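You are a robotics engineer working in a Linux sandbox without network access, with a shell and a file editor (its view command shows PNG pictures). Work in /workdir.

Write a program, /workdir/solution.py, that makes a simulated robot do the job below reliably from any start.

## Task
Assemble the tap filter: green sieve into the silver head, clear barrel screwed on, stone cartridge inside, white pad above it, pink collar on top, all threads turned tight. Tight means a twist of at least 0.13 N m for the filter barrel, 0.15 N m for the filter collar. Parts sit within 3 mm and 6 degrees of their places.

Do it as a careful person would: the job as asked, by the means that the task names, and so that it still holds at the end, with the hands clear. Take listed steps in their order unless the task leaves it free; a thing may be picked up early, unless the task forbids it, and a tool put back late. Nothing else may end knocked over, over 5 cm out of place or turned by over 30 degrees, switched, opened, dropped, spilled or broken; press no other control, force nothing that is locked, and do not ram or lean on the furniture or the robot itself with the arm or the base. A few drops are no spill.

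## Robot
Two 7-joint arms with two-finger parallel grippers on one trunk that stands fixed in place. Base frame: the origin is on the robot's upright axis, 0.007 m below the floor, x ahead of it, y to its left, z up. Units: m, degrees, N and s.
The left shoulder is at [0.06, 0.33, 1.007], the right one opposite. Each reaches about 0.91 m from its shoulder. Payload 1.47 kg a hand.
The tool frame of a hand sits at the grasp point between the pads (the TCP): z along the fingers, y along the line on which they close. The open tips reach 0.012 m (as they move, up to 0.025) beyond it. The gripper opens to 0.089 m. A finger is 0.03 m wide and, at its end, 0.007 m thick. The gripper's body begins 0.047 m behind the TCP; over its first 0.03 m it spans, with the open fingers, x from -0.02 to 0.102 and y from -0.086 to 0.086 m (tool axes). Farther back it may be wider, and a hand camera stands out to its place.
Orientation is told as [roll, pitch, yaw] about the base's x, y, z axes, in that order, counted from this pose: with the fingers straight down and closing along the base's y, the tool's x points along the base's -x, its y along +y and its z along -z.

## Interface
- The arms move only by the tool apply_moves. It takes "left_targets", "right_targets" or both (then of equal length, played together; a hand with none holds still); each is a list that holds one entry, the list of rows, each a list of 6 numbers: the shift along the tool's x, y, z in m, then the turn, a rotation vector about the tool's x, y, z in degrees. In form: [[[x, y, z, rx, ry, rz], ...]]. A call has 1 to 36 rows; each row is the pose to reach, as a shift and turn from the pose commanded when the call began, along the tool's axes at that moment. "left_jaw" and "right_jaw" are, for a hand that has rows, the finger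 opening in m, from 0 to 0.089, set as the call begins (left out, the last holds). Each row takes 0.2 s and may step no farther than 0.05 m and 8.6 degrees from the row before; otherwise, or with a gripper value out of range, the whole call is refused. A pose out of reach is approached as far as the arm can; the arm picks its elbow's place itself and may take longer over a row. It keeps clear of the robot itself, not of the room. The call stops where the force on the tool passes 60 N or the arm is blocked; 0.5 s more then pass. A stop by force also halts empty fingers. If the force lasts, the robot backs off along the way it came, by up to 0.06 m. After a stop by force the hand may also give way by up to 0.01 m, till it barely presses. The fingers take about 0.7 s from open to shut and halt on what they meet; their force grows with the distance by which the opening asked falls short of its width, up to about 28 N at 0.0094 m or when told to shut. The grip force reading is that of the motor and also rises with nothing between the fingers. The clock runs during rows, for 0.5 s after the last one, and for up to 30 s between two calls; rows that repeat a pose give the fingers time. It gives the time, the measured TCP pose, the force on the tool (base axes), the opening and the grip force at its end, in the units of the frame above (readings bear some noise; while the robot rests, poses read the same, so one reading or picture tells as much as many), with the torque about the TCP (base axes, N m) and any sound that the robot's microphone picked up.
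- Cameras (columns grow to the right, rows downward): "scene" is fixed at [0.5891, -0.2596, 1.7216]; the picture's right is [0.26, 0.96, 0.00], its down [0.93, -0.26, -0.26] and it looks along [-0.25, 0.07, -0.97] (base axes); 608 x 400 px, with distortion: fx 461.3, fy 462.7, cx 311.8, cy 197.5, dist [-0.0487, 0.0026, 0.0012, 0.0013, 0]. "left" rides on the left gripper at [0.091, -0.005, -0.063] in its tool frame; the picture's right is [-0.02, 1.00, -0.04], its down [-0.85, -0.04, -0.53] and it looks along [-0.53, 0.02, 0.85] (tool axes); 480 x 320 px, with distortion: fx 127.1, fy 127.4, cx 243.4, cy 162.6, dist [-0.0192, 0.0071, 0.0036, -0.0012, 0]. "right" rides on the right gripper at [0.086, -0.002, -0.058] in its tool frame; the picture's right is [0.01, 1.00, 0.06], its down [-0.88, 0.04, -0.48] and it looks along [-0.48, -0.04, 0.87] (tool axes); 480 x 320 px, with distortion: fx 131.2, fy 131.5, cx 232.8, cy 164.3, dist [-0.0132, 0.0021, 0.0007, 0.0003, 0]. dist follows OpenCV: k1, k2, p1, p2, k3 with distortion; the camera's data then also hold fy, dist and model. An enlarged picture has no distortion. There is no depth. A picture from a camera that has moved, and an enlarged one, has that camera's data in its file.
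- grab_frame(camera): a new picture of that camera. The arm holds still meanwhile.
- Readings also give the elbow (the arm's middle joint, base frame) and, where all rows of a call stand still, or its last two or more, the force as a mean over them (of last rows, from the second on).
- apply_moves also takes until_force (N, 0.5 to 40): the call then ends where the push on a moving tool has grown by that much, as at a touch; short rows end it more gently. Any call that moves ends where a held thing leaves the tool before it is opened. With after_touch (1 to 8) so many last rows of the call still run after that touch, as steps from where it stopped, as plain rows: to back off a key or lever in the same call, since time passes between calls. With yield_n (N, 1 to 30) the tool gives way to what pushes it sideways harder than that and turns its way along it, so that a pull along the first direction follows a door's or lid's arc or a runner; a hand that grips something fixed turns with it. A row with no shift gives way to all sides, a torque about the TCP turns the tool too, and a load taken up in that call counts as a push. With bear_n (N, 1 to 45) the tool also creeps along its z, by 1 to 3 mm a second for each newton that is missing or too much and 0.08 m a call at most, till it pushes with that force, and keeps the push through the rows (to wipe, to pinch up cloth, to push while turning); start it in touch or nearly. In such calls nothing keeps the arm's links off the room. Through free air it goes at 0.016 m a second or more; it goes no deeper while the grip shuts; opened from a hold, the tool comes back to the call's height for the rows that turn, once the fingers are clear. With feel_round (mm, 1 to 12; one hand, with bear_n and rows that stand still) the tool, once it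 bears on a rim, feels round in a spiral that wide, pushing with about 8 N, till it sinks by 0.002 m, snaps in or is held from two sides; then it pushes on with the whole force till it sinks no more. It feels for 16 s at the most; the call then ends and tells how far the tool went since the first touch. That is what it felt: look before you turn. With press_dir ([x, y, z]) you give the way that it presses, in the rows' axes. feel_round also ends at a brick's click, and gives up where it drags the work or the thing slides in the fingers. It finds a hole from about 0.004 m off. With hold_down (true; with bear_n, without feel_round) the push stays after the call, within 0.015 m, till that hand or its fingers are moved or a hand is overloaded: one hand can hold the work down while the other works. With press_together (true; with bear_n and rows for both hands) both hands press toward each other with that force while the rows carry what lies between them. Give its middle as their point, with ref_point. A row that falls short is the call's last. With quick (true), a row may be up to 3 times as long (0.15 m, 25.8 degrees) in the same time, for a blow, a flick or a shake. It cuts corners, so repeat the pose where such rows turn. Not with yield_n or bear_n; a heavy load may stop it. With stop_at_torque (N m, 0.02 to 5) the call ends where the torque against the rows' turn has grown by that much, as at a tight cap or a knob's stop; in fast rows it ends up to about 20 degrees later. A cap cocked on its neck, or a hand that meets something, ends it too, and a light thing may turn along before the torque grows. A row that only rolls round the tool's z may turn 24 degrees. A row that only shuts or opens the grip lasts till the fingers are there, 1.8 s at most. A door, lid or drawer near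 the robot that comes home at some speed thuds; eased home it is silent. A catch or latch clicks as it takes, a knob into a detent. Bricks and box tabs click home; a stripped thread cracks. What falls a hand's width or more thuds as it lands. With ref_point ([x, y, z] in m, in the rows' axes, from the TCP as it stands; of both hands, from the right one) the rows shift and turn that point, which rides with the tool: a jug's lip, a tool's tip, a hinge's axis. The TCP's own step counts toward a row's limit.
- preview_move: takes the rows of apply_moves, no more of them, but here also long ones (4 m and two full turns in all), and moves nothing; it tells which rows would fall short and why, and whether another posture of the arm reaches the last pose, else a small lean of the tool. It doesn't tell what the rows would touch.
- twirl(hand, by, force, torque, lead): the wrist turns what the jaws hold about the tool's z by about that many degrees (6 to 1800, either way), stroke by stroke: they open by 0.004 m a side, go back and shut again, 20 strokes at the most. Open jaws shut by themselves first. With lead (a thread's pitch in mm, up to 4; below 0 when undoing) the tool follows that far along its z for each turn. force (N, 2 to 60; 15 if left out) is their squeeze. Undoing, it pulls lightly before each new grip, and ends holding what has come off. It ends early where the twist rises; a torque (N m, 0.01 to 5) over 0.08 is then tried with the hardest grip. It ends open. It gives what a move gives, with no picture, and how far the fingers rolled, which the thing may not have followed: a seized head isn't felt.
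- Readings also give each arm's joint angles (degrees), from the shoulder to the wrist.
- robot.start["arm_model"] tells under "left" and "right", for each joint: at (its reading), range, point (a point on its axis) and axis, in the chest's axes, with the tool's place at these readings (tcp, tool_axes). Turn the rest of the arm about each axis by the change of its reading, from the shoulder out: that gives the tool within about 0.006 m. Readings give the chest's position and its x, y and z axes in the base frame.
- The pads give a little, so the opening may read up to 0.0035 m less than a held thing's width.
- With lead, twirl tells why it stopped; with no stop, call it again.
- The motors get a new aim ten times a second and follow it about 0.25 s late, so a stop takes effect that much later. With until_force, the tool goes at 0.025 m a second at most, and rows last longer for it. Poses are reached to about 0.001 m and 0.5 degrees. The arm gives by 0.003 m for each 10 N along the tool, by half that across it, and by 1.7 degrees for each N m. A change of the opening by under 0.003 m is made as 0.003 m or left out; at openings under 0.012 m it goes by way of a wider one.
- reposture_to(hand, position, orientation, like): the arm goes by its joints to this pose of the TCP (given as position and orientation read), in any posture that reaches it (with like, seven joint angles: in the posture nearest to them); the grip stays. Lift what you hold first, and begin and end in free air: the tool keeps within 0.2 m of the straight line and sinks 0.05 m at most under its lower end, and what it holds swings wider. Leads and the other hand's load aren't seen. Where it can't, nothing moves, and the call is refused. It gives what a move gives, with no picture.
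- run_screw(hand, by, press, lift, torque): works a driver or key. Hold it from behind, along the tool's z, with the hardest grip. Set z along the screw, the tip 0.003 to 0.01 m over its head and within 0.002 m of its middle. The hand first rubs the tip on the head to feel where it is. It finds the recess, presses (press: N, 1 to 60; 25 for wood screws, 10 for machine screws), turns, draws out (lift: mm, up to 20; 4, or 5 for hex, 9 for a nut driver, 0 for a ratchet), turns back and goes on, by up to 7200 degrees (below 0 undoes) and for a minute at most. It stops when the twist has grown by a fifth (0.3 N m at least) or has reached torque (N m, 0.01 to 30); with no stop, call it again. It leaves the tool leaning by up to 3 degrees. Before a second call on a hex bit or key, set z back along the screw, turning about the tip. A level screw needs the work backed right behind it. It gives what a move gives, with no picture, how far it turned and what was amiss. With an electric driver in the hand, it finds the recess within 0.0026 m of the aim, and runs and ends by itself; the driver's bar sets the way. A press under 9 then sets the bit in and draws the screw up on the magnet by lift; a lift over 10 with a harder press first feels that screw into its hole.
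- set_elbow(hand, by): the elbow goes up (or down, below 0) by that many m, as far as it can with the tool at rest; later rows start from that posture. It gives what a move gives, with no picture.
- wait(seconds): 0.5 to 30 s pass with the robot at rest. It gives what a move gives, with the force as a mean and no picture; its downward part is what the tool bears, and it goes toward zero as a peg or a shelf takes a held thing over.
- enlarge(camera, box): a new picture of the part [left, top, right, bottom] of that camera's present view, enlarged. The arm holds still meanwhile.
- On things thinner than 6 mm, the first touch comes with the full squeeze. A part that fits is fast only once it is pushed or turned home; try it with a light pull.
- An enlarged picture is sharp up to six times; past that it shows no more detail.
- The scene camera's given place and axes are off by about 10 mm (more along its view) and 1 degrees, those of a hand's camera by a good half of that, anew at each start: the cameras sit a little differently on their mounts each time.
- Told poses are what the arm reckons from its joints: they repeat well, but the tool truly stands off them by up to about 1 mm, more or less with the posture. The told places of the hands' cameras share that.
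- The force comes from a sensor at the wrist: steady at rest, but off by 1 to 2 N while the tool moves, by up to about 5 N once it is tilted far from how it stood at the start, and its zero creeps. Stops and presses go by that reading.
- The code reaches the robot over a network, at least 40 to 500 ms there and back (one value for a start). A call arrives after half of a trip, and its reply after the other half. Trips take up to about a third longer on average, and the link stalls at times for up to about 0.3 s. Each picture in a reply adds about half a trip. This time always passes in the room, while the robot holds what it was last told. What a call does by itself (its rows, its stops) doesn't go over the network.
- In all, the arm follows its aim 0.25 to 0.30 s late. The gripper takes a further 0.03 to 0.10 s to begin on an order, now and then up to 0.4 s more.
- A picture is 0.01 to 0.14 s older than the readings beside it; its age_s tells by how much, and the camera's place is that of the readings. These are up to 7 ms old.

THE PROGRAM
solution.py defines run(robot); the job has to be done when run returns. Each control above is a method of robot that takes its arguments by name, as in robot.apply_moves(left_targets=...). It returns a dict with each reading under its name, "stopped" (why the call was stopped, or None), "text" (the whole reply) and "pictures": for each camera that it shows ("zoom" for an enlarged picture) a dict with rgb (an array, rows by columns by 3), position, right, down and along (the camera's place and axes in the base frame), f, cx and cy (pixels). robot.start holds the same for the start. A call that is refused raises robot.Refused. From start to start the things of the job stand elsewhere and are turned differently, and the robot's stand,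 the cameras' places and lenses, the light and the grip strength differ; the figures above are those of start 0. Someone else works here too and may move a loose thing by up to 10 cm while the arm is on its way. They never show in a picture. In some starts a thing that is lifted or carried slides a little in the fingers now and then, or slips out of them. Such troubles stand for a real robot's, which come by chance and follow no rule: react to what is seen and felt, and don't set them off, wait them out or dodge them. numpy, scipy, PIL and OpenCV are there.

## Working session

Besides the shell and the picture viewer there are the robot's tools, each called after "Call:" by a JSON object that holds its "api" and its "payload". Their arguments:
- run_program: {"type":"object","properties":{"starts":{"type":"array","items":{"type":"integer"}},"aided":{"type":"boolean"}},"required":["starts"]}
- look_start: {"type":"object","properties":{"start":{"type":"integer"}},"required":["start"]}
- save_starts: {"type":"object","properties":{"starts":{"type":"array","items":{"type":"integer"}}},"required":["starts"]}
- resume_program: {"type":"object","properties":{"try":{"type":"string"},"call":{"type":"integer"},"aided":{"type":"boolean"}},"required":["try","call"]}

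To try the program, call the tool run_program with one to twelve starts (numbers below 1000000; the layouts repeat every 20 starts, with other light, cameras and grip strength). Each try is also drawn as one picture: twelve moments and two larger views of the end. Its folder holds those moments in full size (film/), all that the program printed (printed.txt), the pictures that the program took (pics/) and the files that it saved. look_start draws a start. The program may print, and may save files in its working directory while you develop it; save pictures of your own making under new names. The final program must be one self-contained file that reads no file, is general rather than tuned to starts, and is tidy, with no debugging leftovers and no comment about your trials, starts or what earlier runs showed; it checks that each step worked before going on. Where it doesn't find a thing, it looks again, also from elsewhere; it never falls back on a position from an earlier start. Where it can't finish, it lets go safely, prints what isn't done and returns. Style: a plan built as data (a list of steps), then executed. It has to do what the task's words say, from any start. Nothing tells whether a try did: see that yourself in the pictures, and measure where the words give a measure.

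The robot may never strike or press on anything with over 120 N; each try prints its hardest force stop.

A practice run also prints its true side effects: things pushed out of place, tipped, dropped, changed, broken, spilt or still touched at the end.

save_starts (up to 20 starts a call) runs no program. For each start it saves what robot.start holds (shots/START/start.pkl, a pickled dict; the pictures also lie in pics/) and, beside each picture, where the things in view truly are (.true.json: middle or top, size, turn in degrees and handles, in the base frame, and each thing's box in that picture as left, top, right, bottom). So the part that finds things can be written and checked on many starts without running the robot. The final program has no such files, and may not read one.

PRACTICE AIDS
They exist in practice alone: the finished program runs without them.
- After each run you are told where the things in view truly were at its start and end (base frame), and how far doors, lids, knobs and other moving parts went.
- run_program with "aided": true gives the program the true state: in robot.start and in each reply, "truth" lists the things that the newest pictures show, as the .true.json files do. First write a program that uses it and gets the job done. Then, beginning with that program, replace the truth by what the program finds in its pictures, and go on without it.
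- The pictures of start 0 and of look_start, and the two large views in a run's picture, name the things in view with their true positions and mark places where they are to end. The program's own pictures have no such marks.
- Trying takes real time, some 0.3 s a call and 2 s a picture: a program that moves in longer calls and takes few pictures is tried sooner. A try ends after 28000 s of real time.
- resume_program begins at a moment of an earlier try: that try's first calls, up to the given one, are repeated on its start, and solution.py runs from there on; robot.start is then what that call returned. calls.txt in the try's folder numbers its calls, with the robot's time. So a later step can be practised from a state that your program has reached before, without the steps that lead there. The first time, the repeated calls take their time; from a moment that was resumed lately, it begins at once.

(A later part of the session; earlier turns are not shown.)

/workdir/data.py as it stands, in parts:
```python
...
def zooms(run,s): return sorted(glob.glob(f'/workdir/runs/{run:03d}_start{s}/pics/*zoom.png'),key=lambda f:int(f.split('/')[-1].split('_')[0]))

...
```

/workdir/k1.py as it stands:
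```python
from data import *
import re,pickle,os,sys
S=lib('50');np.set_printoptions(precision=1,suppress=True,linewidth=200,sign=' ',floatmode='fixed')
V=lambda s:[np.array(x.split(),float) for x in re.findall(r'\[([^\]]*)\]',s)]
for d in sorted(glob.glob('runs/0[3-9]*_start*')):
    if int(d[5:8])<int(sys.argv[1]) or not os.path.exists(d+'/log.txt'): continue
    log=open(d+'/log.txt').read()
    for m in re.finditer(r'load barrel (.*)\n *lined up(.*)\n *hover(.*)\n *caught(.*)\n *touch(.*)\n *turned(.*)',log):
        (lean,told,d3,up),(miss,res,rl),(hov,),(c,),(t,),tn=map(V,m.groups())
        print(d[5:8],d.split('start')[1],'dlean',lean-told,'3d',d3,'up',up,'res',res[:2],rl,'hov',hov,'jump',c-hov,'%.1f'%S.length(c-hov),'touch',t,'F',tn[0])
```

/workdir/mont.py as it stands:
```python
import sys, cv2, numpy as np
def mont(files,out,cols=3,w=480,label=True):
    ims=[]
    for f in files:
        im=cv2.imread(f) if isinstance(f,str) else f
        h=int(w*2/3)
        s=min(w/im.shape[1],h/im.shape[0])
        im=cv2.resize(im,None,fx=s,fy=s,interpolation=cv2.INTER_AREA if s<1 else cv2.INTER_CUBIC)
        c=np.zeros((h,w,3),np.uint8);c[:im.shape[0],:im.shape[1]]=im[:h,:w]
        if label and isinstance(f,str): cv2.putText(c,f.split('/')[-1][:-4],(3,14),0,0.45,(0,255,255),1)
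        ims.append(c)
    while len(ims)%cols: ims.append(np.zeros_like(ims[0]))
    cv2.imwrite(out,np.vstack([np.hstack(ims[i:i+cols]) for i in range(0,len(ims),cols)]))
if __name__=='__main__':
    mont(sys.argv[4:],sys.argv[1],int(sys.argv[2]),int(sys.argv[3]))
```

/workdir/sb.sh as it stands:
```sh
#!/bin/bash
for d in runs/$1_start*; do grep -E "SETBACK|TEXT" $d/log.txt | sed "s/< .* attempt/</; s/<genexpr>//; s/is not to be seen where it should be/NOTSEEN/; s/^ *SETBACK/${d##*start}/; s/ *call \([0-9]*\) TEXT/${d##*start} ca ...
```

Call:
{"api": "run_program", "payload": {"starts": [101,117,90,91,92,94,95,96,98,99,100,109]}}

```text
start 101: the program ran to its end; ended at 699 s after 405 calls; force stops 0; side effects: none; picture: runs/041_start101/film.png
truly, at the start (base frame, m): filter head middle [0.651, -0.027, 0.77], turned 16.0 degrees; filter sieve middle [0.699, 0.114, 0.768], turned 161.0 degrees; stone cartridge middle [0.578, 0.128, 0.774], turned -36.0 degrees; filter pad middle [0.909, 0.144, 0.763], turned -138.0 degrees; filter barrel middle [0.672, -0.137, 0.785], turned 105.0 degrees; filter collar middle [0.471, 0.174, 0.771], turned -17.0 degrees; dial middle [0.639, 0.298, 0.806], turned to 0.0 degrees (shut 0.0, open 355.0); kitchen scale tare button middle [0.441, 0.435, 0.777], slid to -0.0 (shut 0.0, open 0.002); kitchen timer middle [0.639, 0.298, 0.775], turned -60.0 degrees; kitchen scale middle [0.526, 0.492, 0.767], turned -89.0 degrees
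truly, at the end (base frame, m): filter head middle [0.612, 0.035, 0.77], turned 30.0 degrees; filter sieve middle [0.612, 0.035, 0.772], turned 172.0 degrees; stone cartridge middle [0.612, 0.035, 0.799], turned -29.0 degrees; filter pad middle [0.612, 0.035, 0.822], turned -131.0 degrees; filter barrel middle [0.612, 0.035, 0.802], turned 102.0 degrees; filter collar middle [0.612, 0.035, 0.832], turned -48.0 degrees; kitchen scale tare button middle [0.441, 0.435, 0.777], slid to -0.0 (shut 0.0, open 0.002); kitchen scale middle [0.526, 0.492, 0.767], turned -89.0 degrees
truly, parts that move: dial turns from 0 (shut) to 355 (open) degrees: 0 at the start, 0 to 0 on the way, 0 at the end; kitchen scale tare button slides from 0 (shut) to 2 (open) mm: -0 at the start, -0 to -0 on the way, -0 at the end; food cupboard door turns from 0 (shut) to 88 (open) degrees: 0 at the start, 0 to 0 on the way, 0 at the end; rice cooker heat dial turns from 210 (shut) to 0 (open) degrees: 210 at the start, 210 to 210 on the way, 210 at the end; top drawer slides from 0 (shut) to 380 (open) mm: 0 at the start, 0 to 0 on the way, 0 at the end; middle drawer slides from 0 (shut) to 380 (open) mm: 0 at the start, 0 to 0 on the way, 0 at the end
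The tap filter is assembled.

start 117: the program ran to its end; ended at 764 s after 448 calls; force stops 0; side effects: none; picture: runs/041_start117/film.png
truly, at the start (base frame, m): filter head middle [0.462, -0.378, 0.759], turned 81.0 degrees; filter sieve middle [0.544, -0.606, 0.757], turned 36.0 degrees; stone cartridge middle [0.479, -0.131, 0.763], turned 57.0 degrees; filter pad middle [0.727, -0.627, 0.752], turned -108.0 degrees; filter barrel middle [0.467, -0.527, 0.774], turned -3.0 degrees; filter collar middle [0.499, -0.246, 0.76], turned -117.0 degrees; measuring jug middle [0.676, -0.426, 0.819], turned -50.0 degrees; kitchen scale tare button middle [0.684, -0.041, 0.765], slid to -0.0 (shut 0.0, open 0.002)
truly, at the end (base frame, m): filter head middle [0.463, -0.378, 0.759], turned 105.0 degrees; filter sieve middle [0.463, -0.378, 0.761], turned 59.0 degrees; stone cartridge middle [0.463, -0.377, 0.788], turned 64.0 degrees; filter pad middle [0.464, -0.377, 0.811], turned -77.0 degrees; filter barrel middle [0.463, -0.378, 0.791], turned -73.0 degrees; filter collar middle [0.463, -0.378, 0.822], turned 133.0 degrees; measuring jug middle [0.676, -0.426, 0.819], turned -50.0 degrees
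truly, parts that move: kitchen scale tare button slides from 0 (shut) to 2 (open) mm: -0 at the start, -0 to -0 on the way, -0 at the end; dial turns from 0 (shut) to 355 (open) degrees: 0 at the start, 0 to 0 on the way, 0 at the end; top drawer slides from 0 (shut) to 380 (open) mm: 0 at the start, 0 to 0 on the way, 0 at the end; rice cooker heat dial turns from 210 (shut) to 0 (open) degrees: 210 at the start, 210 to 210 on the way, 210 at the end; food cupboard door turns from 0 (shut) to 88 (open) degrees: 0 at the start, 0 to 0 on the way, 0 at the end; middle drawer slides from 0 (shut) to 380 (open) mm: 0 at the start, 0 to 0 on the way, 0 at the end
The tap filter is assembled.

start 90: the program ran to its end; ended at 578 s after 364 calls; force stops 0; side effects: none; picture: runs/041_start90/film.png
truly, at the start (base frame, m): filter head middle [0.503, -0.077, 0.768], turned 68.0 degrees; filter sieve middle [0.475, -0.338, 0.766], turned -8.0 degrees; stone cartridge middle [0.472, -0.216, 0.772], turned -42.0 degrees; filter pad middle [0.335, -0.409, 0.761], turned 69.0 degrees; filter barrel middle [0.427, -0.037, 0.782], turned -16.0 degrees; filter collar middle [0.543, -0.258, 0.768], turned -50.0 degrees; measuring jug middle [0.662, -0.283, 0.828], turned -145.0 degrees; kitchen scale tare button middle [0.594, 0.066, 0.775], slid to -0.0 (shut 0.0, open 0.002); kitchen scale middle [0.66, 0.144, 0.765], turned -73.0 degrees; rice cooker heat dial middle [0.764, -0.392, 0.807], turned to 210.0 degrees (shut 210.0, open 0.0); dial middle [0.704, -0.122, 0.803], turned to 0.0 degrees (shut 0.0, open 355.0); kitchen timer middle [0.704, -0.122, 0.773], turned -122.0 degrees; rice cooker lid middle [0.891, -0.404, 0.967], turned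 -95.0 degrees; top drawer middle [0.529, 0.148, 0.625], slid to 0.0 (shut 0.0, open 0.38); rice cooker middle [0.891, -0.404, 0.849], turned -95.0 degrees
truly, at the end (base frame, m): filter head middle [0.502, -0.076, 0.768], turned -3.0 degrees; filter sieve middle [0.502, -0.076, 0.769], turned -43.0 degrees; stone cartridge middle [0.502, -0.075, 0.796], turned 94.0 degrees; filter pad middle [0.502, -0.075, 0.817], turned -135.0 degrees; filter barrel middle [0.502, -0.076, 0.798], turned 6.0 degrees; filter collar middle [0.502, -0.076, 0.827], turned 97.0 degrees; measuring jug middle [0.662, -0.283, 0.828], turned -145.0 degrees
truly, parts that move: kitchen scale tare button slides from 0 (shut) to 2 (open) mm: -0 at the start, -0 to -0 on the way, -0 at the end; rice cooker heat dial turns from 210 (shut) to 0 (open) degrees: 210 at the start, 210 to 210 on the way, 210 at the end; dial turns from 0 (shut) to 355 (open) degrees: 0 at the start, 0 to 0 on the way, 0 at the end; top drawer slides from 0 (shut) to 380 (open) mm: 0 at the start, 0 to 0 on the way, 0 at the end; food cupboard door turns from 0 (shut) to 88 (open) degrees: 0 at the start, 0 to 0 on the way, 0 at the end; middle drawer slides from 0 (shut) to 380 (open) mm: 32.9 at the start, 32.9 to 32.9 on the way, 32.9 at the end
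The tap filter is assembled.

start 91: the program ran to its end; ended at 619 s after 394 calls; force stops 0; side effects: none; picture: runs/041_start91/film.png
truly, at the start (base frame, m): filter head middle [0.472, -0.371, 0.762], turned -142.0 degrees; filter sieve middle [0.384, -0.263, 0.76], turned -112.0 degrees; stone cartridge middle [0.503, -0.502, 0.766], turned 117.0 degrees; filter pad middle [0.559, -0.386, 0.755], turned 109.0 degrees; filter barrel middle [0.496, -0.214, 0.777], turned -146.0 degrees; filter collar middle [0.553, -0.291, 0.762], turned -36.0 degrees; measuring jug middle [0.69, -0.347, 0.821], turned -129.0 degrees; dial middle [0.649, -0.224, 0.797], turned to 0.0 degrees (shut 0.0, open 355.0); kitchen scale tare button middle [0.63, -0.088, 0.768], slid to -0.0 (shut 0.0, open 0.002); kitchen timer middle [0.649, -0.224, 0.766], turned -127.0 degrees; rice cooker heat dial middle [0.783, -0.467, 0.799], turned to 210.0 degrees (shut 210.0, open 0.0)
truly, at the end (base frame, m): filter head middle [0.472, -0.371, 0.762], turned -141.0 degrees; filter sieve middle [0.472, -0.371, 0.764], turned -115.0 degrees; stone cartridge middle [0.472, -0.37, 0.792], turned 105.0 degrees; filter pad middle [0.472, -0.37, 0.815], turned 100.0 degrees; filter barrel middle [0.472, -0.371, 0.794], turned -125.0 degrees; filter collar middle [0.472, -0.371, 0.826], turned 64.0 degrees; dial middle [0.649, -0.224, 0.797], turned to 0.0 degrees (shut 0.0, open 355.0); measuring jug middle [0.69, -0.347, 0.821], turned -129.0 degrees; kitchen timer middle [0.649, -0.224, 0.766], turned -127.0 degrees
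truly, parts that move: dial turns from 0 (shut) to 355 (open) degrees: 0 at the start, 0 to 0 on the way, 0 at the end; kitchen scale tare button slides from 0 (shut) to 2 (open) mm: -0 at the start, -0 to -0 on the way, -0 at the end; rice cooker heat dial turns from 210 (shut) to 0 (open) degrees: 210 at the start, 210 to 210 on the way, 210 at the end; top drawer slides from 0 (shut) to 380 (open) mm: 0 at the start, 0 to 0 on the way, 0 at the end; middle drawer slides from 0 (shut) to 380 (open) mm: 0 at the start, 0 to 0 on the way, 0 at the end; food cupboard door turns from 0 (shut) to 88 (open) degrees: 0 at the start, 0 to 0 on the way, 0 at the end
The tap filter is assembled.

start 92: the program ran to its end; ended at 652 s after 351 calls; force stops 0; side effects: none; picture: runs/041_start92/film.png
truly, at the start (base frame, m): filter head middle [0.574, -0.226, 0.759], turned 112.0 degrees; filter sieve middle [0.407, -0.504, 0.756], turned 52.0 degrees; stone cartridge middle [0.561, -0.349, 0.763], turned 154.0 degrees; filter pad middle [0.492, -0.544, 0.752], turned -24.0 degrees; filter barrel middle [0.444, -0.424, 0.773], turned -114.0 degrees; filter collar middle [0.469, -0.347, 0.759], turned -129.0 degrees; measuring jug middle [0.684, -0.476, 0.819], turned -129.0 degrees
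truly, at the end (base frame, m): filter head middle [0.575, -0.225, 0.759], turned -71.0 degrees; filter sieve middle [0.575, -0.225, 0.76], turned -123.0 degrees; stone cartridge middle [0.574, -0.224, 0.786], turned 41.0 degrees; filter pad middle [0.574, -0.225, 0.808], turned -122.0 degrees; filter barrel middle [0.575, -0.225, 0.789], turned -13.0 degrees; filter collar middle [0.575, -0.225, 0.818], turned 43.0 degrees
truly, parts that move: kitchen scale tare button slides from 0 (shut) to 2 (open) mm: -0 at the start, -0 to -0 on the way, -0 at the end; dial turns from 0 (shut) to 355 (open) degrees: 0 at the start, 0 to 0 on the way, 0 at the end; top drawer slides from 0 (shut) to 380 (open) mm: 64.8 at the start, 64.8 to 64.8 on the way, 64.8 at the end; food cupboard door turns from 0 (shut) to 88 (open) degrees: 0 at the start, 0 to 0 on the way, 0 at the end; rice cooker heat dial turns from 210 (shut) to 0 (open) degrees: 210 at the start, 210 to 210 on the way, 210 at the end
Setback while trying to put the sieve into the head: the sieve caught on the rim
The tap filter is assembled.

start 94: the program ran to its end; ended at 700 s after 364 calls; force stops 0; side effects: none; picture: runs/041_start94/film.png
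truly, at the start (base frame, m): filter head middle [0.532, -0.293, 0.756], turned 167.0 degrees; filter sieve middle [0.609, -0.104, 0.754], turned 154.0 degrees; stone cartridge middle [0.47, -0.112, 0.76], turned -125.0 degrees; filter pad middle [0.464, -0.431, 0.749], turned 69.0 degrees; filter barrel middle [0.504, 0.009, 0.771], turned 133.0 degrees; filter collar middle [0.639, -0.258, 0.757], turned 141.0 degrees; dial middle [0.682, 0.021, 0.792], turned to 0.0 degrees (shut 0.0, open 355.0); kitchen timer middle [0.682, 0.021, 0.761], turned -126.0 degrees; kitchen scale tare button middle [0.639, 0.162, 0.763], slid to -0.0 (shut 0.0, open 0.002)
truly, at the end (base frame, m): filter head middle [0.531, -0.293, 0.756], turned -162.0 degrees; filter sieve middle [0.53, -0.293, 0.758], turned -180.0 degrees; stone cartridge middle [0.531, -0.293, 0.785], turned -120.0 degrees; filter pad middle [0.531, -0.293, 0.807], turned 74.0 degrees; filter barrel middle [0.531, -0.293, 0.788], turned 160.0 degrees; filter collar middle [0.531, -0.293, 0.818], turned 36.0 degrees
truly, parts that move: dial turns from 0 (shut) to 355 (open) degrees: 0 at the start, 0 to 0 on the way, 0 at the end; kitchen scale tare button slides from 0 (shut) to 2 (open) mm: -0 at the start, -0 to -0 on the way, -0 at the end; rice cooker heat dial turns from 210 (shut) to 0 (open) degrees: 210 at the start, 210 to 210 on the way, 210 at the end; food cupboard door turns from 0 (shut) to 88 (open) degrees: 0 at the start, 0 to 0 on the way, 0 at the end; top drawer slides from 0 (shut) to 380 (open) mm: 0 at the start, 0 to 0 on the way, 0 at the end; middle drawer slides from 0 (shut) to 380 (open) mm: 0 at the start, 0 to 0 on the way, 0 at the end
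Setback while trying to screw the barrel on: the barrel has slid in the fingers
The tap filter is assembled.

start 95: the program ran to its end; ended at 635 s after 364 calls; force stops 0; side effects: none; picture: runs/041_start95/film.png
truly, at the start (base frame, m): filter head middle [0.547, -0.367, 0.76], turned 152.0 degrees; filter sieve middle [0.551, 0.013, 0.758], turned -112.0 degrees; stone cartridge middle [0.562, -0.222, 0.764], turned -36.0 degrees; filter pad middle [0.635, -0.238, 0.753], turned -73.0 degrees; filter barrel middle [0.452, -0.377, 0.773], turned -11.0 degrees; filter collar middle [0.539, -0.144, 0.76], turned -146.0 degrees; kitchen scale tare button middle [0.646, 0.095, 0.767], slid to -0.0 (shut 0.0, open 0.002); dial middle [0.748, -0.116, 0.796], turned to 0.0 degrees (shut 0.0, open 355.0); kitchen timer middle [0.748, -0.116, 0.766], turned -93.0 degrees; measuring jug middle [0.733, -0.263, 0.821], turned -138.0 degrees; kitchen scale middle [0.724, 0.161, 0.757], turned -82.0 degrees
truly, at the end (base frame, m): filter head middle [0.547, -0.368, 0.76], turned 34.0 degrees; filter sieve middle [0.547, -0.368, 0.762], turned 60.0 degrees; stone cartridge middle [0.547, -0.368, 0.787], turned -104.0 degrees; filter pad middle [0.547, -0.368, 0.807], turned -122.0 degrees; filter barrel middle [0.547, -0.368, 0.789], turned -49.0 degrees; filter collar middle [0.547, -0.368, 0.818], turned -154.0 degrees
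truly, parts that move: kitchen scale tare button slides from 0 (shut) to 2 (open) mm: -0 at the start, -0 to -0 on the way, -0 at the end; dial turns from 0 (shut) to 355 (open) degrees: 0 at the start, 0 to 0 on the way, 0 at the end; top drawer slides from 0 (shut) to 380 (open) mm: 0 at the start, 0 to 0 on the way, 0 at the end; rice cooker heat dial turns from 210 (shut) to 0 (open) degrees: 210 at the start, 210 to 210 on the way, 210 at the end; middle drawer slides from 0 (shut) to 380 (open) mm: 0 at the start, 0 to 0 on the way, 0 at the end; food cupboard door turns from 0 (shut) to 88 (open) degrees: 0 at the start, 0 to 0 on the way, 0 at the end
The tap filter is assembled.

start 96: the program ran to its end; ended at 631 s after 352 calls; force stops 0; side effects: none; picture: runs/041_start96/film.png
truly, at the start (base frame, m): filter head middle [0.632, -0.051, 0.756], turned 129.0 degrees; filter sieve middle [0.7, -0.156, 0.754], turned -91.0 degrees; stone cartridge middle [0.721, -0.335, 0.76], turned -161.0 degrees; filter pad middle [0.674, -0.268, 0.749], turned -158.0 degrees; filter barrel middle [0.723, -0.042, 0.771], turned 50.0 degrees; filter collar middle [0.614, -0.217, 0.756], turned 89.0 degrees
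truly, at the end (base frame, m): filter head middle [0.631, -0.049, 0.756], turned -32.0 degrees; filter sieve middle [0.631, -0.049, 0.758], turned 91.0 degrees; stone cartridge middle [0.632, -0.049, 0.786], turned 145.0 degrees; filter pad middle [0.63, -0.049, 0.809], turned 110.0 degrees; filter barrel middle [0.631, -0.049, 0.788], turned 143.0 degrees; filter collar middle [0.631, -0.049, 0.82], turned -110.0 degrees
truly, parts that move: kitchen scale tare button slides from 0 (shut) to 2 (open) mm: -0 at the start, -0 to -0 on the way, -0 at the end; dial turns from 0 (shut) to 355 (open) degrees: 0 at the start, 0 to 0 on the way, 0 at the end; top drawer slides from 0 (shut) to 380 (open) mm: 0 at the start, 0 to 0 on the way, 0 at the end; food cupboard door turns from 0 (shut) to 88 (open) degrees: 13.6 at the start, 13.6 to 13.6 on the way, 13.6 at the end; middle drawer slides from 0 (shut) to 380 (open) mm: 0 at the start, 0 to 0 on the way, 0 at the end; rice cooker heat dial turns from 210 (shut) to 0 (open) degrees: 210 at the start, 210 to 210 on the way, 210 at the end
Setback while trying to put the sieve into the head: the sieve caught on the rim
The tap filter is assembled.

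start 98: the program ran to its end; ended at 407 s after 247 calls; force stops 0; side effects: none; picture: runs/041_start98/film.png
truly, at the start (base frame, m): filter head middle [0.688, -0.073, 0.77], turned -30.0 degrees; filter sieve middle [0.59, 0.136, 0.768], turned -119.0 degrees; stone cartridge middle [0.683, -0.237, 0.774], turned 58.0 degrees; filter pad middle [0.786, -0.198, 0.763], turned -70.0 degrees; filter barrel middle [0.585, -0.032, 0.785], turned -44.0 degrees; filter collar middle [0.647, -0.14, 0.771], turned 6.0 degrees
truly, at the end (base frame, m): filter head middle [0.684, 0.068, 0.782], turned -142.0 degrees; filter sieve middle [0.852, -0.203, 0.768], turned 45.0 degrees; stone cartridge middle [0.683, -0.237, 0.774], turned 58.0 degrees; filter pad middle [0.786, -0.198, 0.763], turned -70.0 degrees; filter barrel middle [0.704, 0.045, 0.781], turned -139.0 degrees; filter collar middle [0.647, -0.14, 0.771], turned 6.0 degrees
truly, parts that move: kitchen scale tare button slides from 0 (shut) to 2 (open) mm: -0 at the start, -0 to -0 on the way, -0 at the end; dial turns from 0 (shut) to 355 (open) degrees: 0 at the start, 0 to 0 on the way, 0 at the end; top drawer slides from 0 (shut) to 380 (open) mm: 49.9 at the start, 49.9 to 49.9 on the way, 49.9 at the end; middle drawer slides from 0 (shut) to 380 (open) mm: 0 at the start, 0 to 0 on the way, 0 at the end; food cupboard door turns from 0 (shut) to 88 (open) degrees: 15.6 at the start, 15.6 to 15.6 on the way, 15.6 at the end; rice cooker heat dial turns from 210 (shut) to 0 (open) degrees: 210 at the start, 210 to 210 on the way, 210 at the end
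Setback while trying to put the sieve into the head: the sieve is not to be seen where it should be
Setback while trying to turn the barrel tight: the head slipped out of the fingers
Setback while trying to turn the barrel tight: too few views for the left camera
Setback while trying to turn the barrel tight: the head is not to be seen where it should be
Not done: turn the barrel tight; check the barrel's seat; put the cartridge into the barrel; lay the pad on the cartridge; screw the collar on; turn the collar tight; check the collar's seat; take the hands away

start 99: the program ran to its end; ended at 44 s after 24 calls; force stops 0; side effects: none; picture: runs/041_start99/film.png
truly, at the start (base frame, m): filter head middle [0.55, -0.269, 0.763], turned 1.0 degrees; filter sieve middle [0.485, -0.369, 0.761], turned -173.0 degrees; stone cartridge middle [0.641, -0.421, 0.767], turned 49.0 degrees; filter pad middle [0.439, -0.342, 0.757], turned -97.0 degrees; filter barrel middle [0.629, -0.241, 0.778], turned -55.0 degrees; filter collar middle [0.463, -0.581, 0.764], turned -44.0 degrees; kitchen scale tare button middle [0.732, -0.038, 0.77], slid to -0.0 (shut 0.0, open 0.002); dial middle [0.723, -0.253, 0.799], turned to 0.0 degrees (shut 0.0, open 355.0); kitchen timer middle [0.723, -0.253, 0.768], turned -124.0 degrees
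truly, at the end (base frame, m): filter head middle [0.55, -0.269, 0.763], turned 1.0 degrees; filter sieve middle [0.485, -0.369, 0.761], turned -173.0 degrees; stone cartridge middle [0.641, -0.421, 0.767], turned 49.0 degrees; filter pad middle [0.439, -0.342, 0.757], turned -97.0 degrees; filter barrel middle [0.629, -0.241, 0.778], turned -55.0 degrees; filter collar middle [0.463, -0.581, 0.764], turned -44.0 degrees
truly, parts that move: kitchen scale tare button slides from 0 (shut) to 2 (open) mm: -0 at the start, -0 to -0 on the way, -0 at the end; dial turns from 0 (shut) to 355 (open) degrees: 0 at the start, 0 to 0 on the way, 0 at the end
Setback while trying to find the counter: the counter's edge and the wall are not in sight
Setback while trying to find the counter: the counter's edge and the wall are not in sight
Setback while trying to find the counter: the counter's edge and the wall are not in sight
Not done: find the counter; find the parts; feel the counter's height; calibrate the right camera; measure where things stand; stand the head where there is room; put the sieve into the head; screw the barrel on; turn the barrel tight; check the barrel's seat; put the cartridge into the barrel; lay the pad on the cartridge; screw the collar on; turn the collar tight; check the collar's seat; take the hands away

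start 100: the program ran to its end; ended at 758 s after 396 calls; force stops 0; side effects: none; picture: runs/041_start100/film.png
truly, at the start (base frame, m): filter head middle [0.377, -0.393, 0.77], turned -4.0 degrees; filter sieve middle [0.29, -0.438, 0.767], turned 91.0 degrees; stone cartridge middle [0.485, -0.142, 0.774], turned 43.0 degrees; filter pad middle [0.598, -0.332, 0.763], turned 31.0 degrees; filter barrel middle [0.403, -0.054, 0.784], turned -112.0 degrees; filter collar middle [0.34, -0.301, 0.77], turned -56.0 degrees; dial middle [0.615, -0.03, 0.805], turned to 0.0 degrees (shut 0.0, open 355.0); kitchen scale tare button middle [0.542, 0.041, 0.776], slid to -0.0 (shut 0.0, open 0.002); kitchen timer middle [0.615, -0.03, 0.774], turned -76.0 degrees; measuring jug middle [0.629, -0.194, 0.83], turned -115.0 degrees; kitchen scale middle [0.572, 0.138, 0.766], turned -50.0 degrees
truly, at the end (base frame, m): filter head middle [0.402, -0.225, 0.77], turned -30.0 degrees; filter sieve middle [0.402, -0.225, 0.772], turned 64.0 degrees; stone cartridge middle [0.401, -0.225, 0.799], turned 162.0 degrees; filter pad middle [0.402, -0.225, 0.821], turned 153.0 degrees; filter barrel middle [0.402, -0.225, 0.801], turned -15.0 degrees; filter collar middle [0.402, -0.225, 0.832], turned -148.0 degrees; measuring jug middle [0.629, -0.194, 0.83], turned -115.0 degrees
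truly, parts that move: dial turns from 0 (shut) to 355 (open) degrees: 0 at the start, 0 to 0 on the way, 0 at the end; kitchen scale tare button slides from 0 (shut) to 2 (open) mm: -0 at the start, -0 to -0 on the way, -0 at the end; rice cooker heat dial turns from 210 (shut) to 0 (open) degrees: 210 at the start, 210 to 210 on the way, 210 at the end
The tap filter is assembled.

start 109: the program ran to its end; ended at 655 s after 404 calls; force stops 0; side effects: none; picture: runs/041_start109/film.png
truly, at the start (base frame, m): filter head middle [0.464, -0.389, 0.771], turned 101.0 degrees; filter sieve middle [0.549, -0.152, 0.769], turned 3.0 degrees; stone cartridge middle [0.493, 0.01, 0.775], turned -131.0 degrees; filter pad middle [0.731, -0.436, 0.764], turned 70.0 degrees; filter barrel middle [0.624, -0.057, 0.786], turned -178.0 degrees; filter collar middle [0.466, -0.071, 0.772], turned -52.0 degrees; dial middle [0.69, 0.002, 0.806], turned to 0.0 degrees (shut 0.0, open 355.0); kitchen scale tare button middle [0.648, 0.124, 0.778], slid to -0.0 (shut 0.0, open 0.002); kitchen timer middle [0.69, 0.002, 0.776], turned -75.0 degrees; kitchen scale middle [0.686, 0.218, 0.768], turned -55.0 degrees
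truly, at the end (base frame, m): filter head middle [0.548, -0.246, 0.771], turned 179.0 degrees; filter sieve middle [0.548, -0.246, 0.773], turned 73.0 degrees; stone cartridge middle [0.548, -0.246, 0.801], turned -99.0 degrees; filter pad middle [0.547, -0.246, 0.823], turned 94.0 degrees; filter barrel middle [0.548, -0.246, 0.803], turned 9.0 degrees; filter collar middle [0.548, -0.246, 0.834], turned 84.0 degrees
truly, parts that move: dial turns from 0 (shut) to 355 (open) degrees: 0 at the start, 0 to 0 on the way, 0 at the end; kitchen scale tare button slides from 0 (shut) to 2 (open) mm: -0 at the start, -0 to -0 on the way, -0 at the end; food cupboard door turns from 0 (shut) to 88 (open) degrees: 0 at the start, 0 to 0 on the way, 0 at the end; top drawer slides from 0 (shut) to 380 (open) mm: 0 at the start, 0 to 0 on the way, 0 at the end; rice cooker heat dial turns from 210 (shut) to 0 (open) degrees: 210 at the start, 210 to 210 on the way, 210 at the end
Setback while trying to put the sieve into the head: the sieve is not to be seen where it should be
The tap filter is assembled.
```

```bash
cd /workdir && ./sb.sh 041; python3 k1.py 41 | cut -c1-170
```

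```text
109 call 71 zoom 26 the sieve NOTSEEN < pick _c close_on sight _si2
92 call 71 zoom 26 the sieve caught on the rim < drop_in _si2
94 call 85 zoom 32 the barrel has slid in the fingers < attempt screw_on bring_over check_load _si2
96 call 62 zoom 25 the sieve caught on the rim < drop_in _si2
98 call 84 zoom 27 the sieve NOTSEEN < pick _c close_on sight _si2
98 call 205 zoom 51 the head slipped out of the fingers < move _p play take_in _si2
98 call 228 zoom 58 too few views for the left camera < recover make_room lift calibrate _si2
98 call 230 TEXT  as far as the arm can: row 3 (row 3: the arm is stretched; short by 0.018 m and 0.0 degrees) | right_position: [0.3313, -0.203, 1.09
98 call 243 zoom 66 the head NOTSEEN < lift pick glance sight _si2
98 call 246 TEXT  as far as the arm can: row 2 (row 2: the arm is stretched; short by 0.009 m and 0.0 degrees) | right joints allow a turn about the t
99 call 8 zoom 0 the counter's edge and the wall are not in sight < find_room _si2
99 call 16 zoom 0 the counter's edge and the wall are not in sight < find_room _si2
99 call 24 zoom 0 the counter's edge and the wall are not in sight < find_room _si2
041 100 dlean [ 0.1  0.1] 3d [-0.5 -0.1  0.1] up [-0.5 -0.1] res [-0.2 -0.2] [ 0.0  0.0] hov [-0.1  0.1] jump [-0.6  0.1] 0.6 touch [ 0.2 -0.0 -1.8] F [-0.4 -0.2  5.2]
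041 101 dlean [-0.2  0.1] 3d [ 0.4 -1.3  0.5] up [ 0.6 -1.2] res [-0.2  0.2] [ 0.1  0.2] hov [-0.3  0.3] jump [-0.2  0.5] 0.5 touch [ 0.1  0.2 -1.6] F [-0.4 -0.3  4.8]
041 109 dlean [ 0.3 -0.2] 3d [ 0.4 -0.0 -0.1] up [ 0.0 -0.4] res [ 0.3  0.6] [ 0.2 -0.2] hov [-0.2 -0.1] jump [-0.5  1.5] 1.6 touch [ 0.8  0.6 -2.1] F [-0.3  1.2  3.2]
041 117 dlean [ 0.1  0.1] 3d [-0.2  0.2 -0.3] up [-0.4  0.2] res [-0.3 -0.8] [-0.2 -0.1] hov [-0.2 -0.1] jump [-0.6 -0.3] 0.6 touch [-0.0 -0.9 -2.7] F [ 0.5 -0.3  2.8]
041 90 dlean [ 0.1 -0.1] 3d [ 0.9 -0.1 -0.3] up [ 0.5 -0.2] res [-0.1  0.2] [ 0.1 -0.2] hov [-1.0 -0.1] jump [-0.6  1.1] 1.3 touch [ 0.7  0.5 -1.6] F [ 0.5 -0.3  3.3]
041 91 dlean [ 0.0 -0.3] 3d [-0.3  0.5 -0.3] up [-0.5  0.4] res [-0.0 -0.1] [ 0.0  0.1] hov [-0.4  0.5] jump [ 0.4  0.1] 0.4 touch [ 0.4  0.2 -1.2] F [-0.3  0.0  4.1]
041 92 dlean [ 0.3  0.1] 3d [ 1.2 -0.4 -0.0] up [ 1.0 -0.4] res [ 0.3 -0.1] [-0.1  0.1] hov [-0.2  0.2] jump [-0.2  0.6] 0.6 touch [ 0.3 -0.1 -2.8] F [ 0.0  0.5  3.5]
041 94 dlean [ 0.3 -0.1] 3d [-0.0  0.2 -0.2] up [-0.1  0.2] res [ 0.2 -0.3] [-0.1 -0.2] hov [-0.4  0.3] jump [-0.2 -0.4] 0.4 touch [-0.2 -0.4 -1.0] F [ 0.0 -0.5  2.9]
041 95 dlean [ 0.3  0.1] 3d [ 0.5 -0.4  0.0] up [ 0.5 -0.4] res [ 0.2  0.0] [ 0.2 -0.3] hov [-0.3 -0.1] jump [-0.6  0.7] 1.0 touch [ 0.8  0.1 -1.2] F [ 0.0  0.0  4.2]
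041 96 dlean [ 0.1 -0.1] 3d [ 0.3  0.2  0.1] up [ 0.5  0.1] res [ 0.7  0.1] [-0.1  0.4] hov [ 0.5 -0.1] jump [-0.7 -0.1] 0.7 touch [-0.1  0.1 -3.1] F [-0.5  0.5  3.4]
041 98 dlean [ 0.5  0.2] 3d [ 1.3  1.4 -0.1] up [ 1.1  1.1] res [ 0.7 -0.4] [ 0.1 -0.1] hov [-0.6 -0.2] jump [-0.6  0.6] 0.9 touch [ 0.9  0.3 -0.7] F [-0.7 -0.1  3.9]
```

```bash
cd /workdir && ls runs/041_start99/pics | head -12 | tr '\n' ' '; python3 - <<'E'
from data import *
import os
fs=sorted(glob.glob('runs/041_start99/pics/*right.png'))[1:3]+[zooms(41,109)[25],zooms(41,98)[26],zooms(41,92)[25],zooms(41,96)[24]]+[zooms(41,98)[i] for i in (52,54,57)]
os.system('python3 mont.py tmp/m.png 3 480 '+' '.join(fs))
E
for s in 92 96; do grep -B5 "caught on" runs/041_start$s/log.txt | cut -c1-150; done; sed -n '/turn the barrel/,$p' runs/041_start98/log.txt | head -8 | cut -c1-200; grep -E "^(19[5-9]|20[0-6]) " runs/041_start98/calls.txt | tr '\n' ';'
```

```text
000_left.json 000_left.png 000_right.json 000_right.png 000_scene.json 000_scene.png 008_right.json 008_right.png 010_right.json 010_right.png 018_right.json 018_right.png    pick sieve right call 55 uv [0.08 0.19] yaw-easy 25 tilt 0 [-24  -3  -2 144   0  39 -26]
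   overhead [0.02 0.02 0.  ]
   pre [-0.6  -0.22 -0.  ] 1.000
   load sieve lean [-0.09  1.1 ] told [-0.18  0.31] 3d [-0.83  1.05  0.8 ] upright [0.2  1.01] 0.994
   lined up [-0.27  0.11 -0.19 -0.08  0.31] [0.23 0.08 0.03] [-0.01 -0.2 ]
   SETBACK call 71 zoom 26 the sieve caught on the rim < carry_out <genexpr> attempt drop_in _si2
   pick sieve right call 46 uv [0.13 0.23] yaw-easy -0 tilt 0 [16 46 -2 72  2 62 -1]
   overhead [0.07 0.43 0.  ]
   pre [-0.33 -0.25  0.  ] 1.003
   load sieve lean [-0.37  0.88] told [-0.16  0.28] 3d [-0.64  0.93  0.7 ] upright [0.4 0.9] 0.993
   lined up [ 0.4  -0.15 -0.15 -0.06 -0.22] [0.48 0.68 0.53] [0.18 0.14]
   SETBACK call 62 zoom 25 the sieve caught on the rim < carry_out <genexpr> attempt drop_in _si2
## call 194 t=328 cpu=17 turn the barrel tight
   pick head right call 196 uv [0.14 0.45] yaw-easy 50 tilt 0 [ 26  47  16  63 -12  71 -45]
   overhead [0.65 0.32 0.  ]
   pre [-0.36  0.16  0.  ] 1.007
   call 205 apply_moves STOPPED stopped in row 10 (right hand): the held thing left the tool; the commanded pose is now the measured one
   SETBACK call 205 zoom 51 the head slipped out of the fingers < move _p play take_in _si2
   walk right 7 [ 27. -23.   7. 135. -31.  29.  47.]
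   walked [ 25. -34.   0. 126.   0.  88.  -0.] [-0.69 -0.09  0.07]
195 333.0 s apply_moves;196 333.1 s enlarge;197 334.4 s apply_moves;198 334.5 s enlarge;199 335.8 s apply_moves;200 337.0 s apply_moves;201 340.6 s apply_moves;202 340.7 s enlarge;203 342.4 s apply_moves;204 343.6 s apply_moves;205 346.2 s apply_moves;206 347.6 s apply_moves;
```

View /workdir/tmp/m.png

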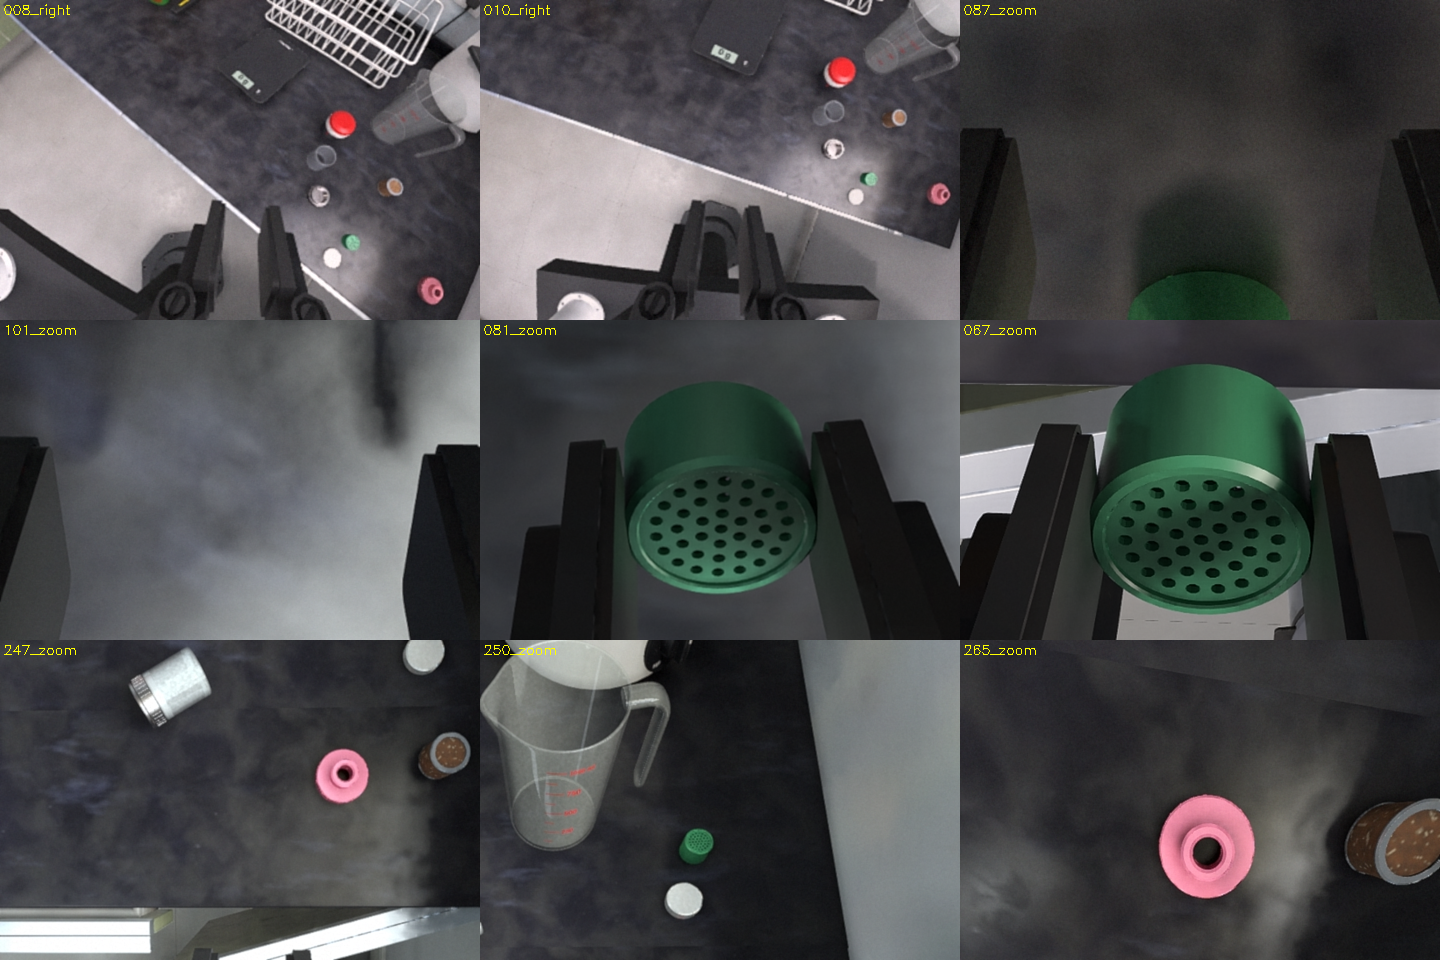

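```bash
cd /workdir && ls -tr exp; grep -l "bear_n" exp/* runs/*/solution.py | tr '\n' ' '; ls runs | head -40 | tr '\n' ' '
```

```text
e1.py
e2.py
e3.py
e4.py
e5.py
lib.py
e6.py
e7.py
e8.py
e9.py
e10.py
e11.py
e12.py
c1.py
peek.py
peek2.py
peek3.py
peek4.py
peek6.py
peek5.py
exp/e1.py exp/e11.py exp/e2.py exp/e3.py exp/e4.py exp/e6.py runs/005_start10/solution.py runs/006_start10/solution.py runs/007_start10/solution.py runs/008_start10/solution.py runs/009_start10/solution.py runs/009_start3/solution.py runs/009_start6/solution.py runs/009_start7/solution.py runs/011_start10/solution.py runs/019_start10/solution.py 002_start0 003_start0 005_start10 006_start10 007_start10 008_start10 009_start10 009_start3 009_start6 009_start7 010_start20 010_start21 010_start23 010_start24 010_start26 010_start27 010_start29 010_start30 010_start33 010_start34 010_start35 010_start38 011_start10 012_start10 013_start10 014_start10 015_start10 016_start10 017_start10 018_start10 019_start10 020_start10 021_start41 022_start40 022_start41 022_start42 022_start44 022_start45 022_start46 022_start47 
```

```bash
cd /workdir && for r in 006 007 019; do echo "== $r"; tail -22 runs/${r}_start10/solution.py | cut -c1-200; tail -14 runs/${r}_start10/printed.txt | cut -c1-210; done
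```

```text
== 006
        return s.note(s.r.enlarge(camera=h,box=[int(u[0]-w),int(u[1]-w*2/3),int(u[0]+w),int(u[1]+w*2/3)]))['pictures']['zoom']
    def truth(s,h,*names):
        s.note(s.r.grab_frame(camera=h))
        for n in names: print('   truth',n,{k:s.T[n][k] for k in ('centre','yaw','tilt','foot_top_z')})
    def c(s,n): return np.array(s.T[n]['centre'])
def run(robot):
    x=X(robot);h='right'
    x.rows(h,[[0,0,0,0,0,10*k] for k in range(1,13)],'turn',bear_n=15,stop_at_torque=0.08)
    x.truth(h,'head','barrel')
    r=x.note(robot.twirl(hand=h,by=180,force=15,lead=2));x.show('twirl',h,r)
    x.truth(h,'head','barrel')
    for i in range(5):
        x.rows(h,[[0]*6]*2+[[0,0,0,0,0,-20*k] for k in range(1,10)],'back',jaw=0.056)
        x.truth(h,'head','barrel')
        x.jaw(h,0)
        r=x.rows(h,[[0,0,0,0,0,6*k] for k in range(1,31)],'turn',bear_n=20,stop_at_torque=0.08)
        x.truth(h,'head','barrel')
        if r['stopped']: break
    for i in range(8):
        r=x.rows(h,[[0,0,0,0,0,min(k,4)*1.5] for k in range(1,7)],'tight',bear_n=30,hold_down=True)
        x.truth(h,'head','barrel')
    x.zoom(h,x.c('head')+[0,0,0.02])
   truth head {'centre': [0.518, -0.069, 0.768], 'yaw': -106.0, 'tilt': 0, 'foot_top_z': [0.756, 0.78]}
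   truth barrel {'centre': [0.518, -0.069, 0.799], 'yaw': 74.0, 'tilt': 0, 'foot_top_z': [0.773, 0.825]}
tight t 198.6 [0.5144, -0.0698, 0.7836] [-0.1, 2.1, -172.1] F [-0.5, -2.0, 32.3] M [-0.71, 0.01, 0.04] gap 0.0445 28.4 j7 58.1 None ['hardest press of base, trunk or arm so far: 41 N', 'stops so far: 3']
   truth head {'centre': [0.518, -0.069, 0.768], 'yaw': -112.0, 'tilt': 0, 'foot_top_z': [0.756, 0.78]}
   truth barrel {'centre': [0.518, -0.069, 0.799], 'yaw': 68.0, 'tilt': 0, 'foot_top_z': [0.773, 0.825]}
tight t 200.8 [0.5145, -0.0699, 0.7836] [-0.1, 2.1, -178.0] F [-0.3, -3.0, 31.8] M [0.11, -0.03, -0.03] gap 0.0445 27.7 j7 63.8 None ['hardest press of base, trunk or arm so far: 41 N', 'stops so far: 3']
   truth head {'centre': [0.518, -0.07, 0.768], 'yaw': -118.0, 'tilt': 0, 'foot_top_z': [0.756, 0.78]}
   truth barrel {'centre': [0.518, -0.07, 0.799], 'yaw': 62.0, 'tilt': 0, 'foot_top_z': [0.773, 0.825]}
tight t 203.0 [0.515, -0.0701, 0.7837] [-0.1, 2.1, 176.1] F [1.2, 0.0, 31.3] M [-0.58, 0.18, 0.05] gap 0.0445 27.7 j7 69.3 None ['hardest press of base, trunk or arm so far: 41 N', 'stops so far: 3']
   truth head {'centre': [0.518, -0.07, 0.768], 'yaw': -123.0, 'tilt': 0, 'foot_top_z': [0.756, 0.78]}
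   truth barrel {'centre': [0.518, -0.07, 0.799], 'yaw': 56.0, 'tilt': 0, 'foot_top_z': [0.773, 0.825]}
tight t 205.3 [0.5149, -0.0705, 0.7837] [-0.3, 2.1, 170.2] F [2.2, -0.4, 30.5] M [-0.72, -0.05, 0.11] gap 0.0445 28.0 j7 74.7 None ['hardest press of base, trunk or arm so far: 41 N', 'stops so far: 3']
   truth head {'centre': [0.518, -0.071, 0.768], 'yaw': -129.0, 'tilt': 0, 'foot_top_z': [0.756, 0.78]}
   truth barrel {'centre': [0.518, -0.071, 0.799], 'yaw': 50.0, 'tilt': 0, 'foot_top_z': [0.773, 0.825]}
== 007
    x.go('right',[0.42,-0.14,1.02],Rot.from_euler('x',45,degrees=True).as_matrix()@ori([0,0,90]))
    for yaw,g in ((0,0.089),(-90,0.089),(-90,0.046),(-180,0.046)):
        x.go('left',[0.42,0.12,1.0],ori([0,0,yaw]),jaw=g)
        x.zoom('right',[0.42,0.12,1.12],0.17)
        print('POSE',json.dumps({k:v for k,v in x.last.items() if k.startswith(('left_','right_'))}))
        x.zoom('right',[0.42,0.12,1.06],0.09)
        x.note(robot.grab_frame(camera='scene'))
    x.go('left',[0.42,0.12,1.0],ori([0,0,-90]))
    x.go('right',[0.35,-0.28,1.05],ori([0,0,45]))
    c=x.c('head');R=ori([0,0,-30])
    x.go(h,[c[0],c[1],z0+0.14],R,jaw=0.075)
    x.truth(h,'head');c=x.c('head')
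    x.go(h,[c[0],c[1],z0+0.028],R);x.go(h,[c[0],c[1],z0+0.028],R)
    x.jaw(h,0)
    for F in (10,20,30):
        x.rows(h,[[0]*6]*5,'press',bear_n=F,hold_down=True)
        for i in range(4):
            x.rows(h,[[0,0,0,0,0,min(k,4)*1.5] for k in range(1,7)],'tight',bear_n=F,hold_down=True)
        x.truth(h,'head')
    for i in range(4):
        x.rows(h,[[0,0,0,0,0,min(k,4)*1.5] for k in range(1,7)],'plain')
    x.truth(h,'head')
  File "solution.py", line 53, in run
    x.zoom('right',[0.42,0.12,1.12],0.17)
    ~~~~~~^^^^^^^^^^^^^^^^^^^^^^^^^^^^^^^
  File "solution.py", line 38, in zoom
    return s.note(s.r.enlarge(camera=h,box=[int(u[0]-w),int(u[1]-w*2/3),int(u[0]+w),int(u[1]+w*2/3)]))['pictures']['zoom']
                  ~~~~~~~~~~~^^^^^^^^^^^^^^^^^^^^^^^^^^^^^^^^^^^^^^^^^^^^^^^^^^^^^^^^^^^^^^^^^^^^^^^^
           ~~~~~~~~~~~~^^
Refused: 684 is not a number from 0 to 480
== 019
    z0=0.756;R=ori([0,0,100]);n='collar';dz=0.026
    x.truth('scene','head');x.truth(h,n)
    c=x.c(n)
    x.go(h,x.pose(h)[0]+[0,0,0.05],R,jaw=0.075)
    x.go(h,[c[0],c[1],z0+0.19],R)
    x.go(h,[c[0],c[1],z0+dz+0.04],R)
    x.truth(h,n);c=x.c(n)
    x.go(h,[c[0],c[1],z0+dz],R);x.go(h,[c[0],c[1],z0+dz],R);x.zoom(h,c);x.jaw(h,0)
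    x.go(h,[c[0],c[1],z0+0.14],R,step=0.02);x.truth(h,n,'head');off=x.c(n)-x.pose(h)[0];c=x.c('head')-off
    x.go(h,[c[0],c[1],z0+0.14],R,step=0.02)
    x.rows(h,[[0,0,0,0,0,-20*k] for k in range(1,12)]);R=ori([0,0,320])
    x.truth(h,n,'head');off=x.c(n)-x.pose(h)[0];c=x.c('head')-off
    x.go(h,[c[0],c[1],z0+0.1],R,step=0.02);x.go(h,[c[0],c[1],z0+0.1],R);x.zoom(h,x.c('head')+[0,0,0.055])
    x.go(h,[c[0],c[1],z0+0.08],R,step=0.001,until_force=3);x.truth(h,n,'head');x.zoom(h,x.c('head')+[0,0,0.055])
    for i in range(5):
        r=x.rows(h,[[0,0,0,0,0,10*k] for k in range(1,25)],'turn',bear_n=8,stop_at_torque=0.08)
        x.truth(h,n,'head')
        if r['stopped']: break
        x.jaw(h,0.062)
        x.rows(h,[[0,0,-0.003,0,0,0],[0,0,-0.005,0,0,0]]+[[0,0,-0.005,0,0,-20*k] for k in range(1,13)],'back')
        x.jaw(h,0)
    x.zoom(h,x.c('head')+[0,0,0.055])
```

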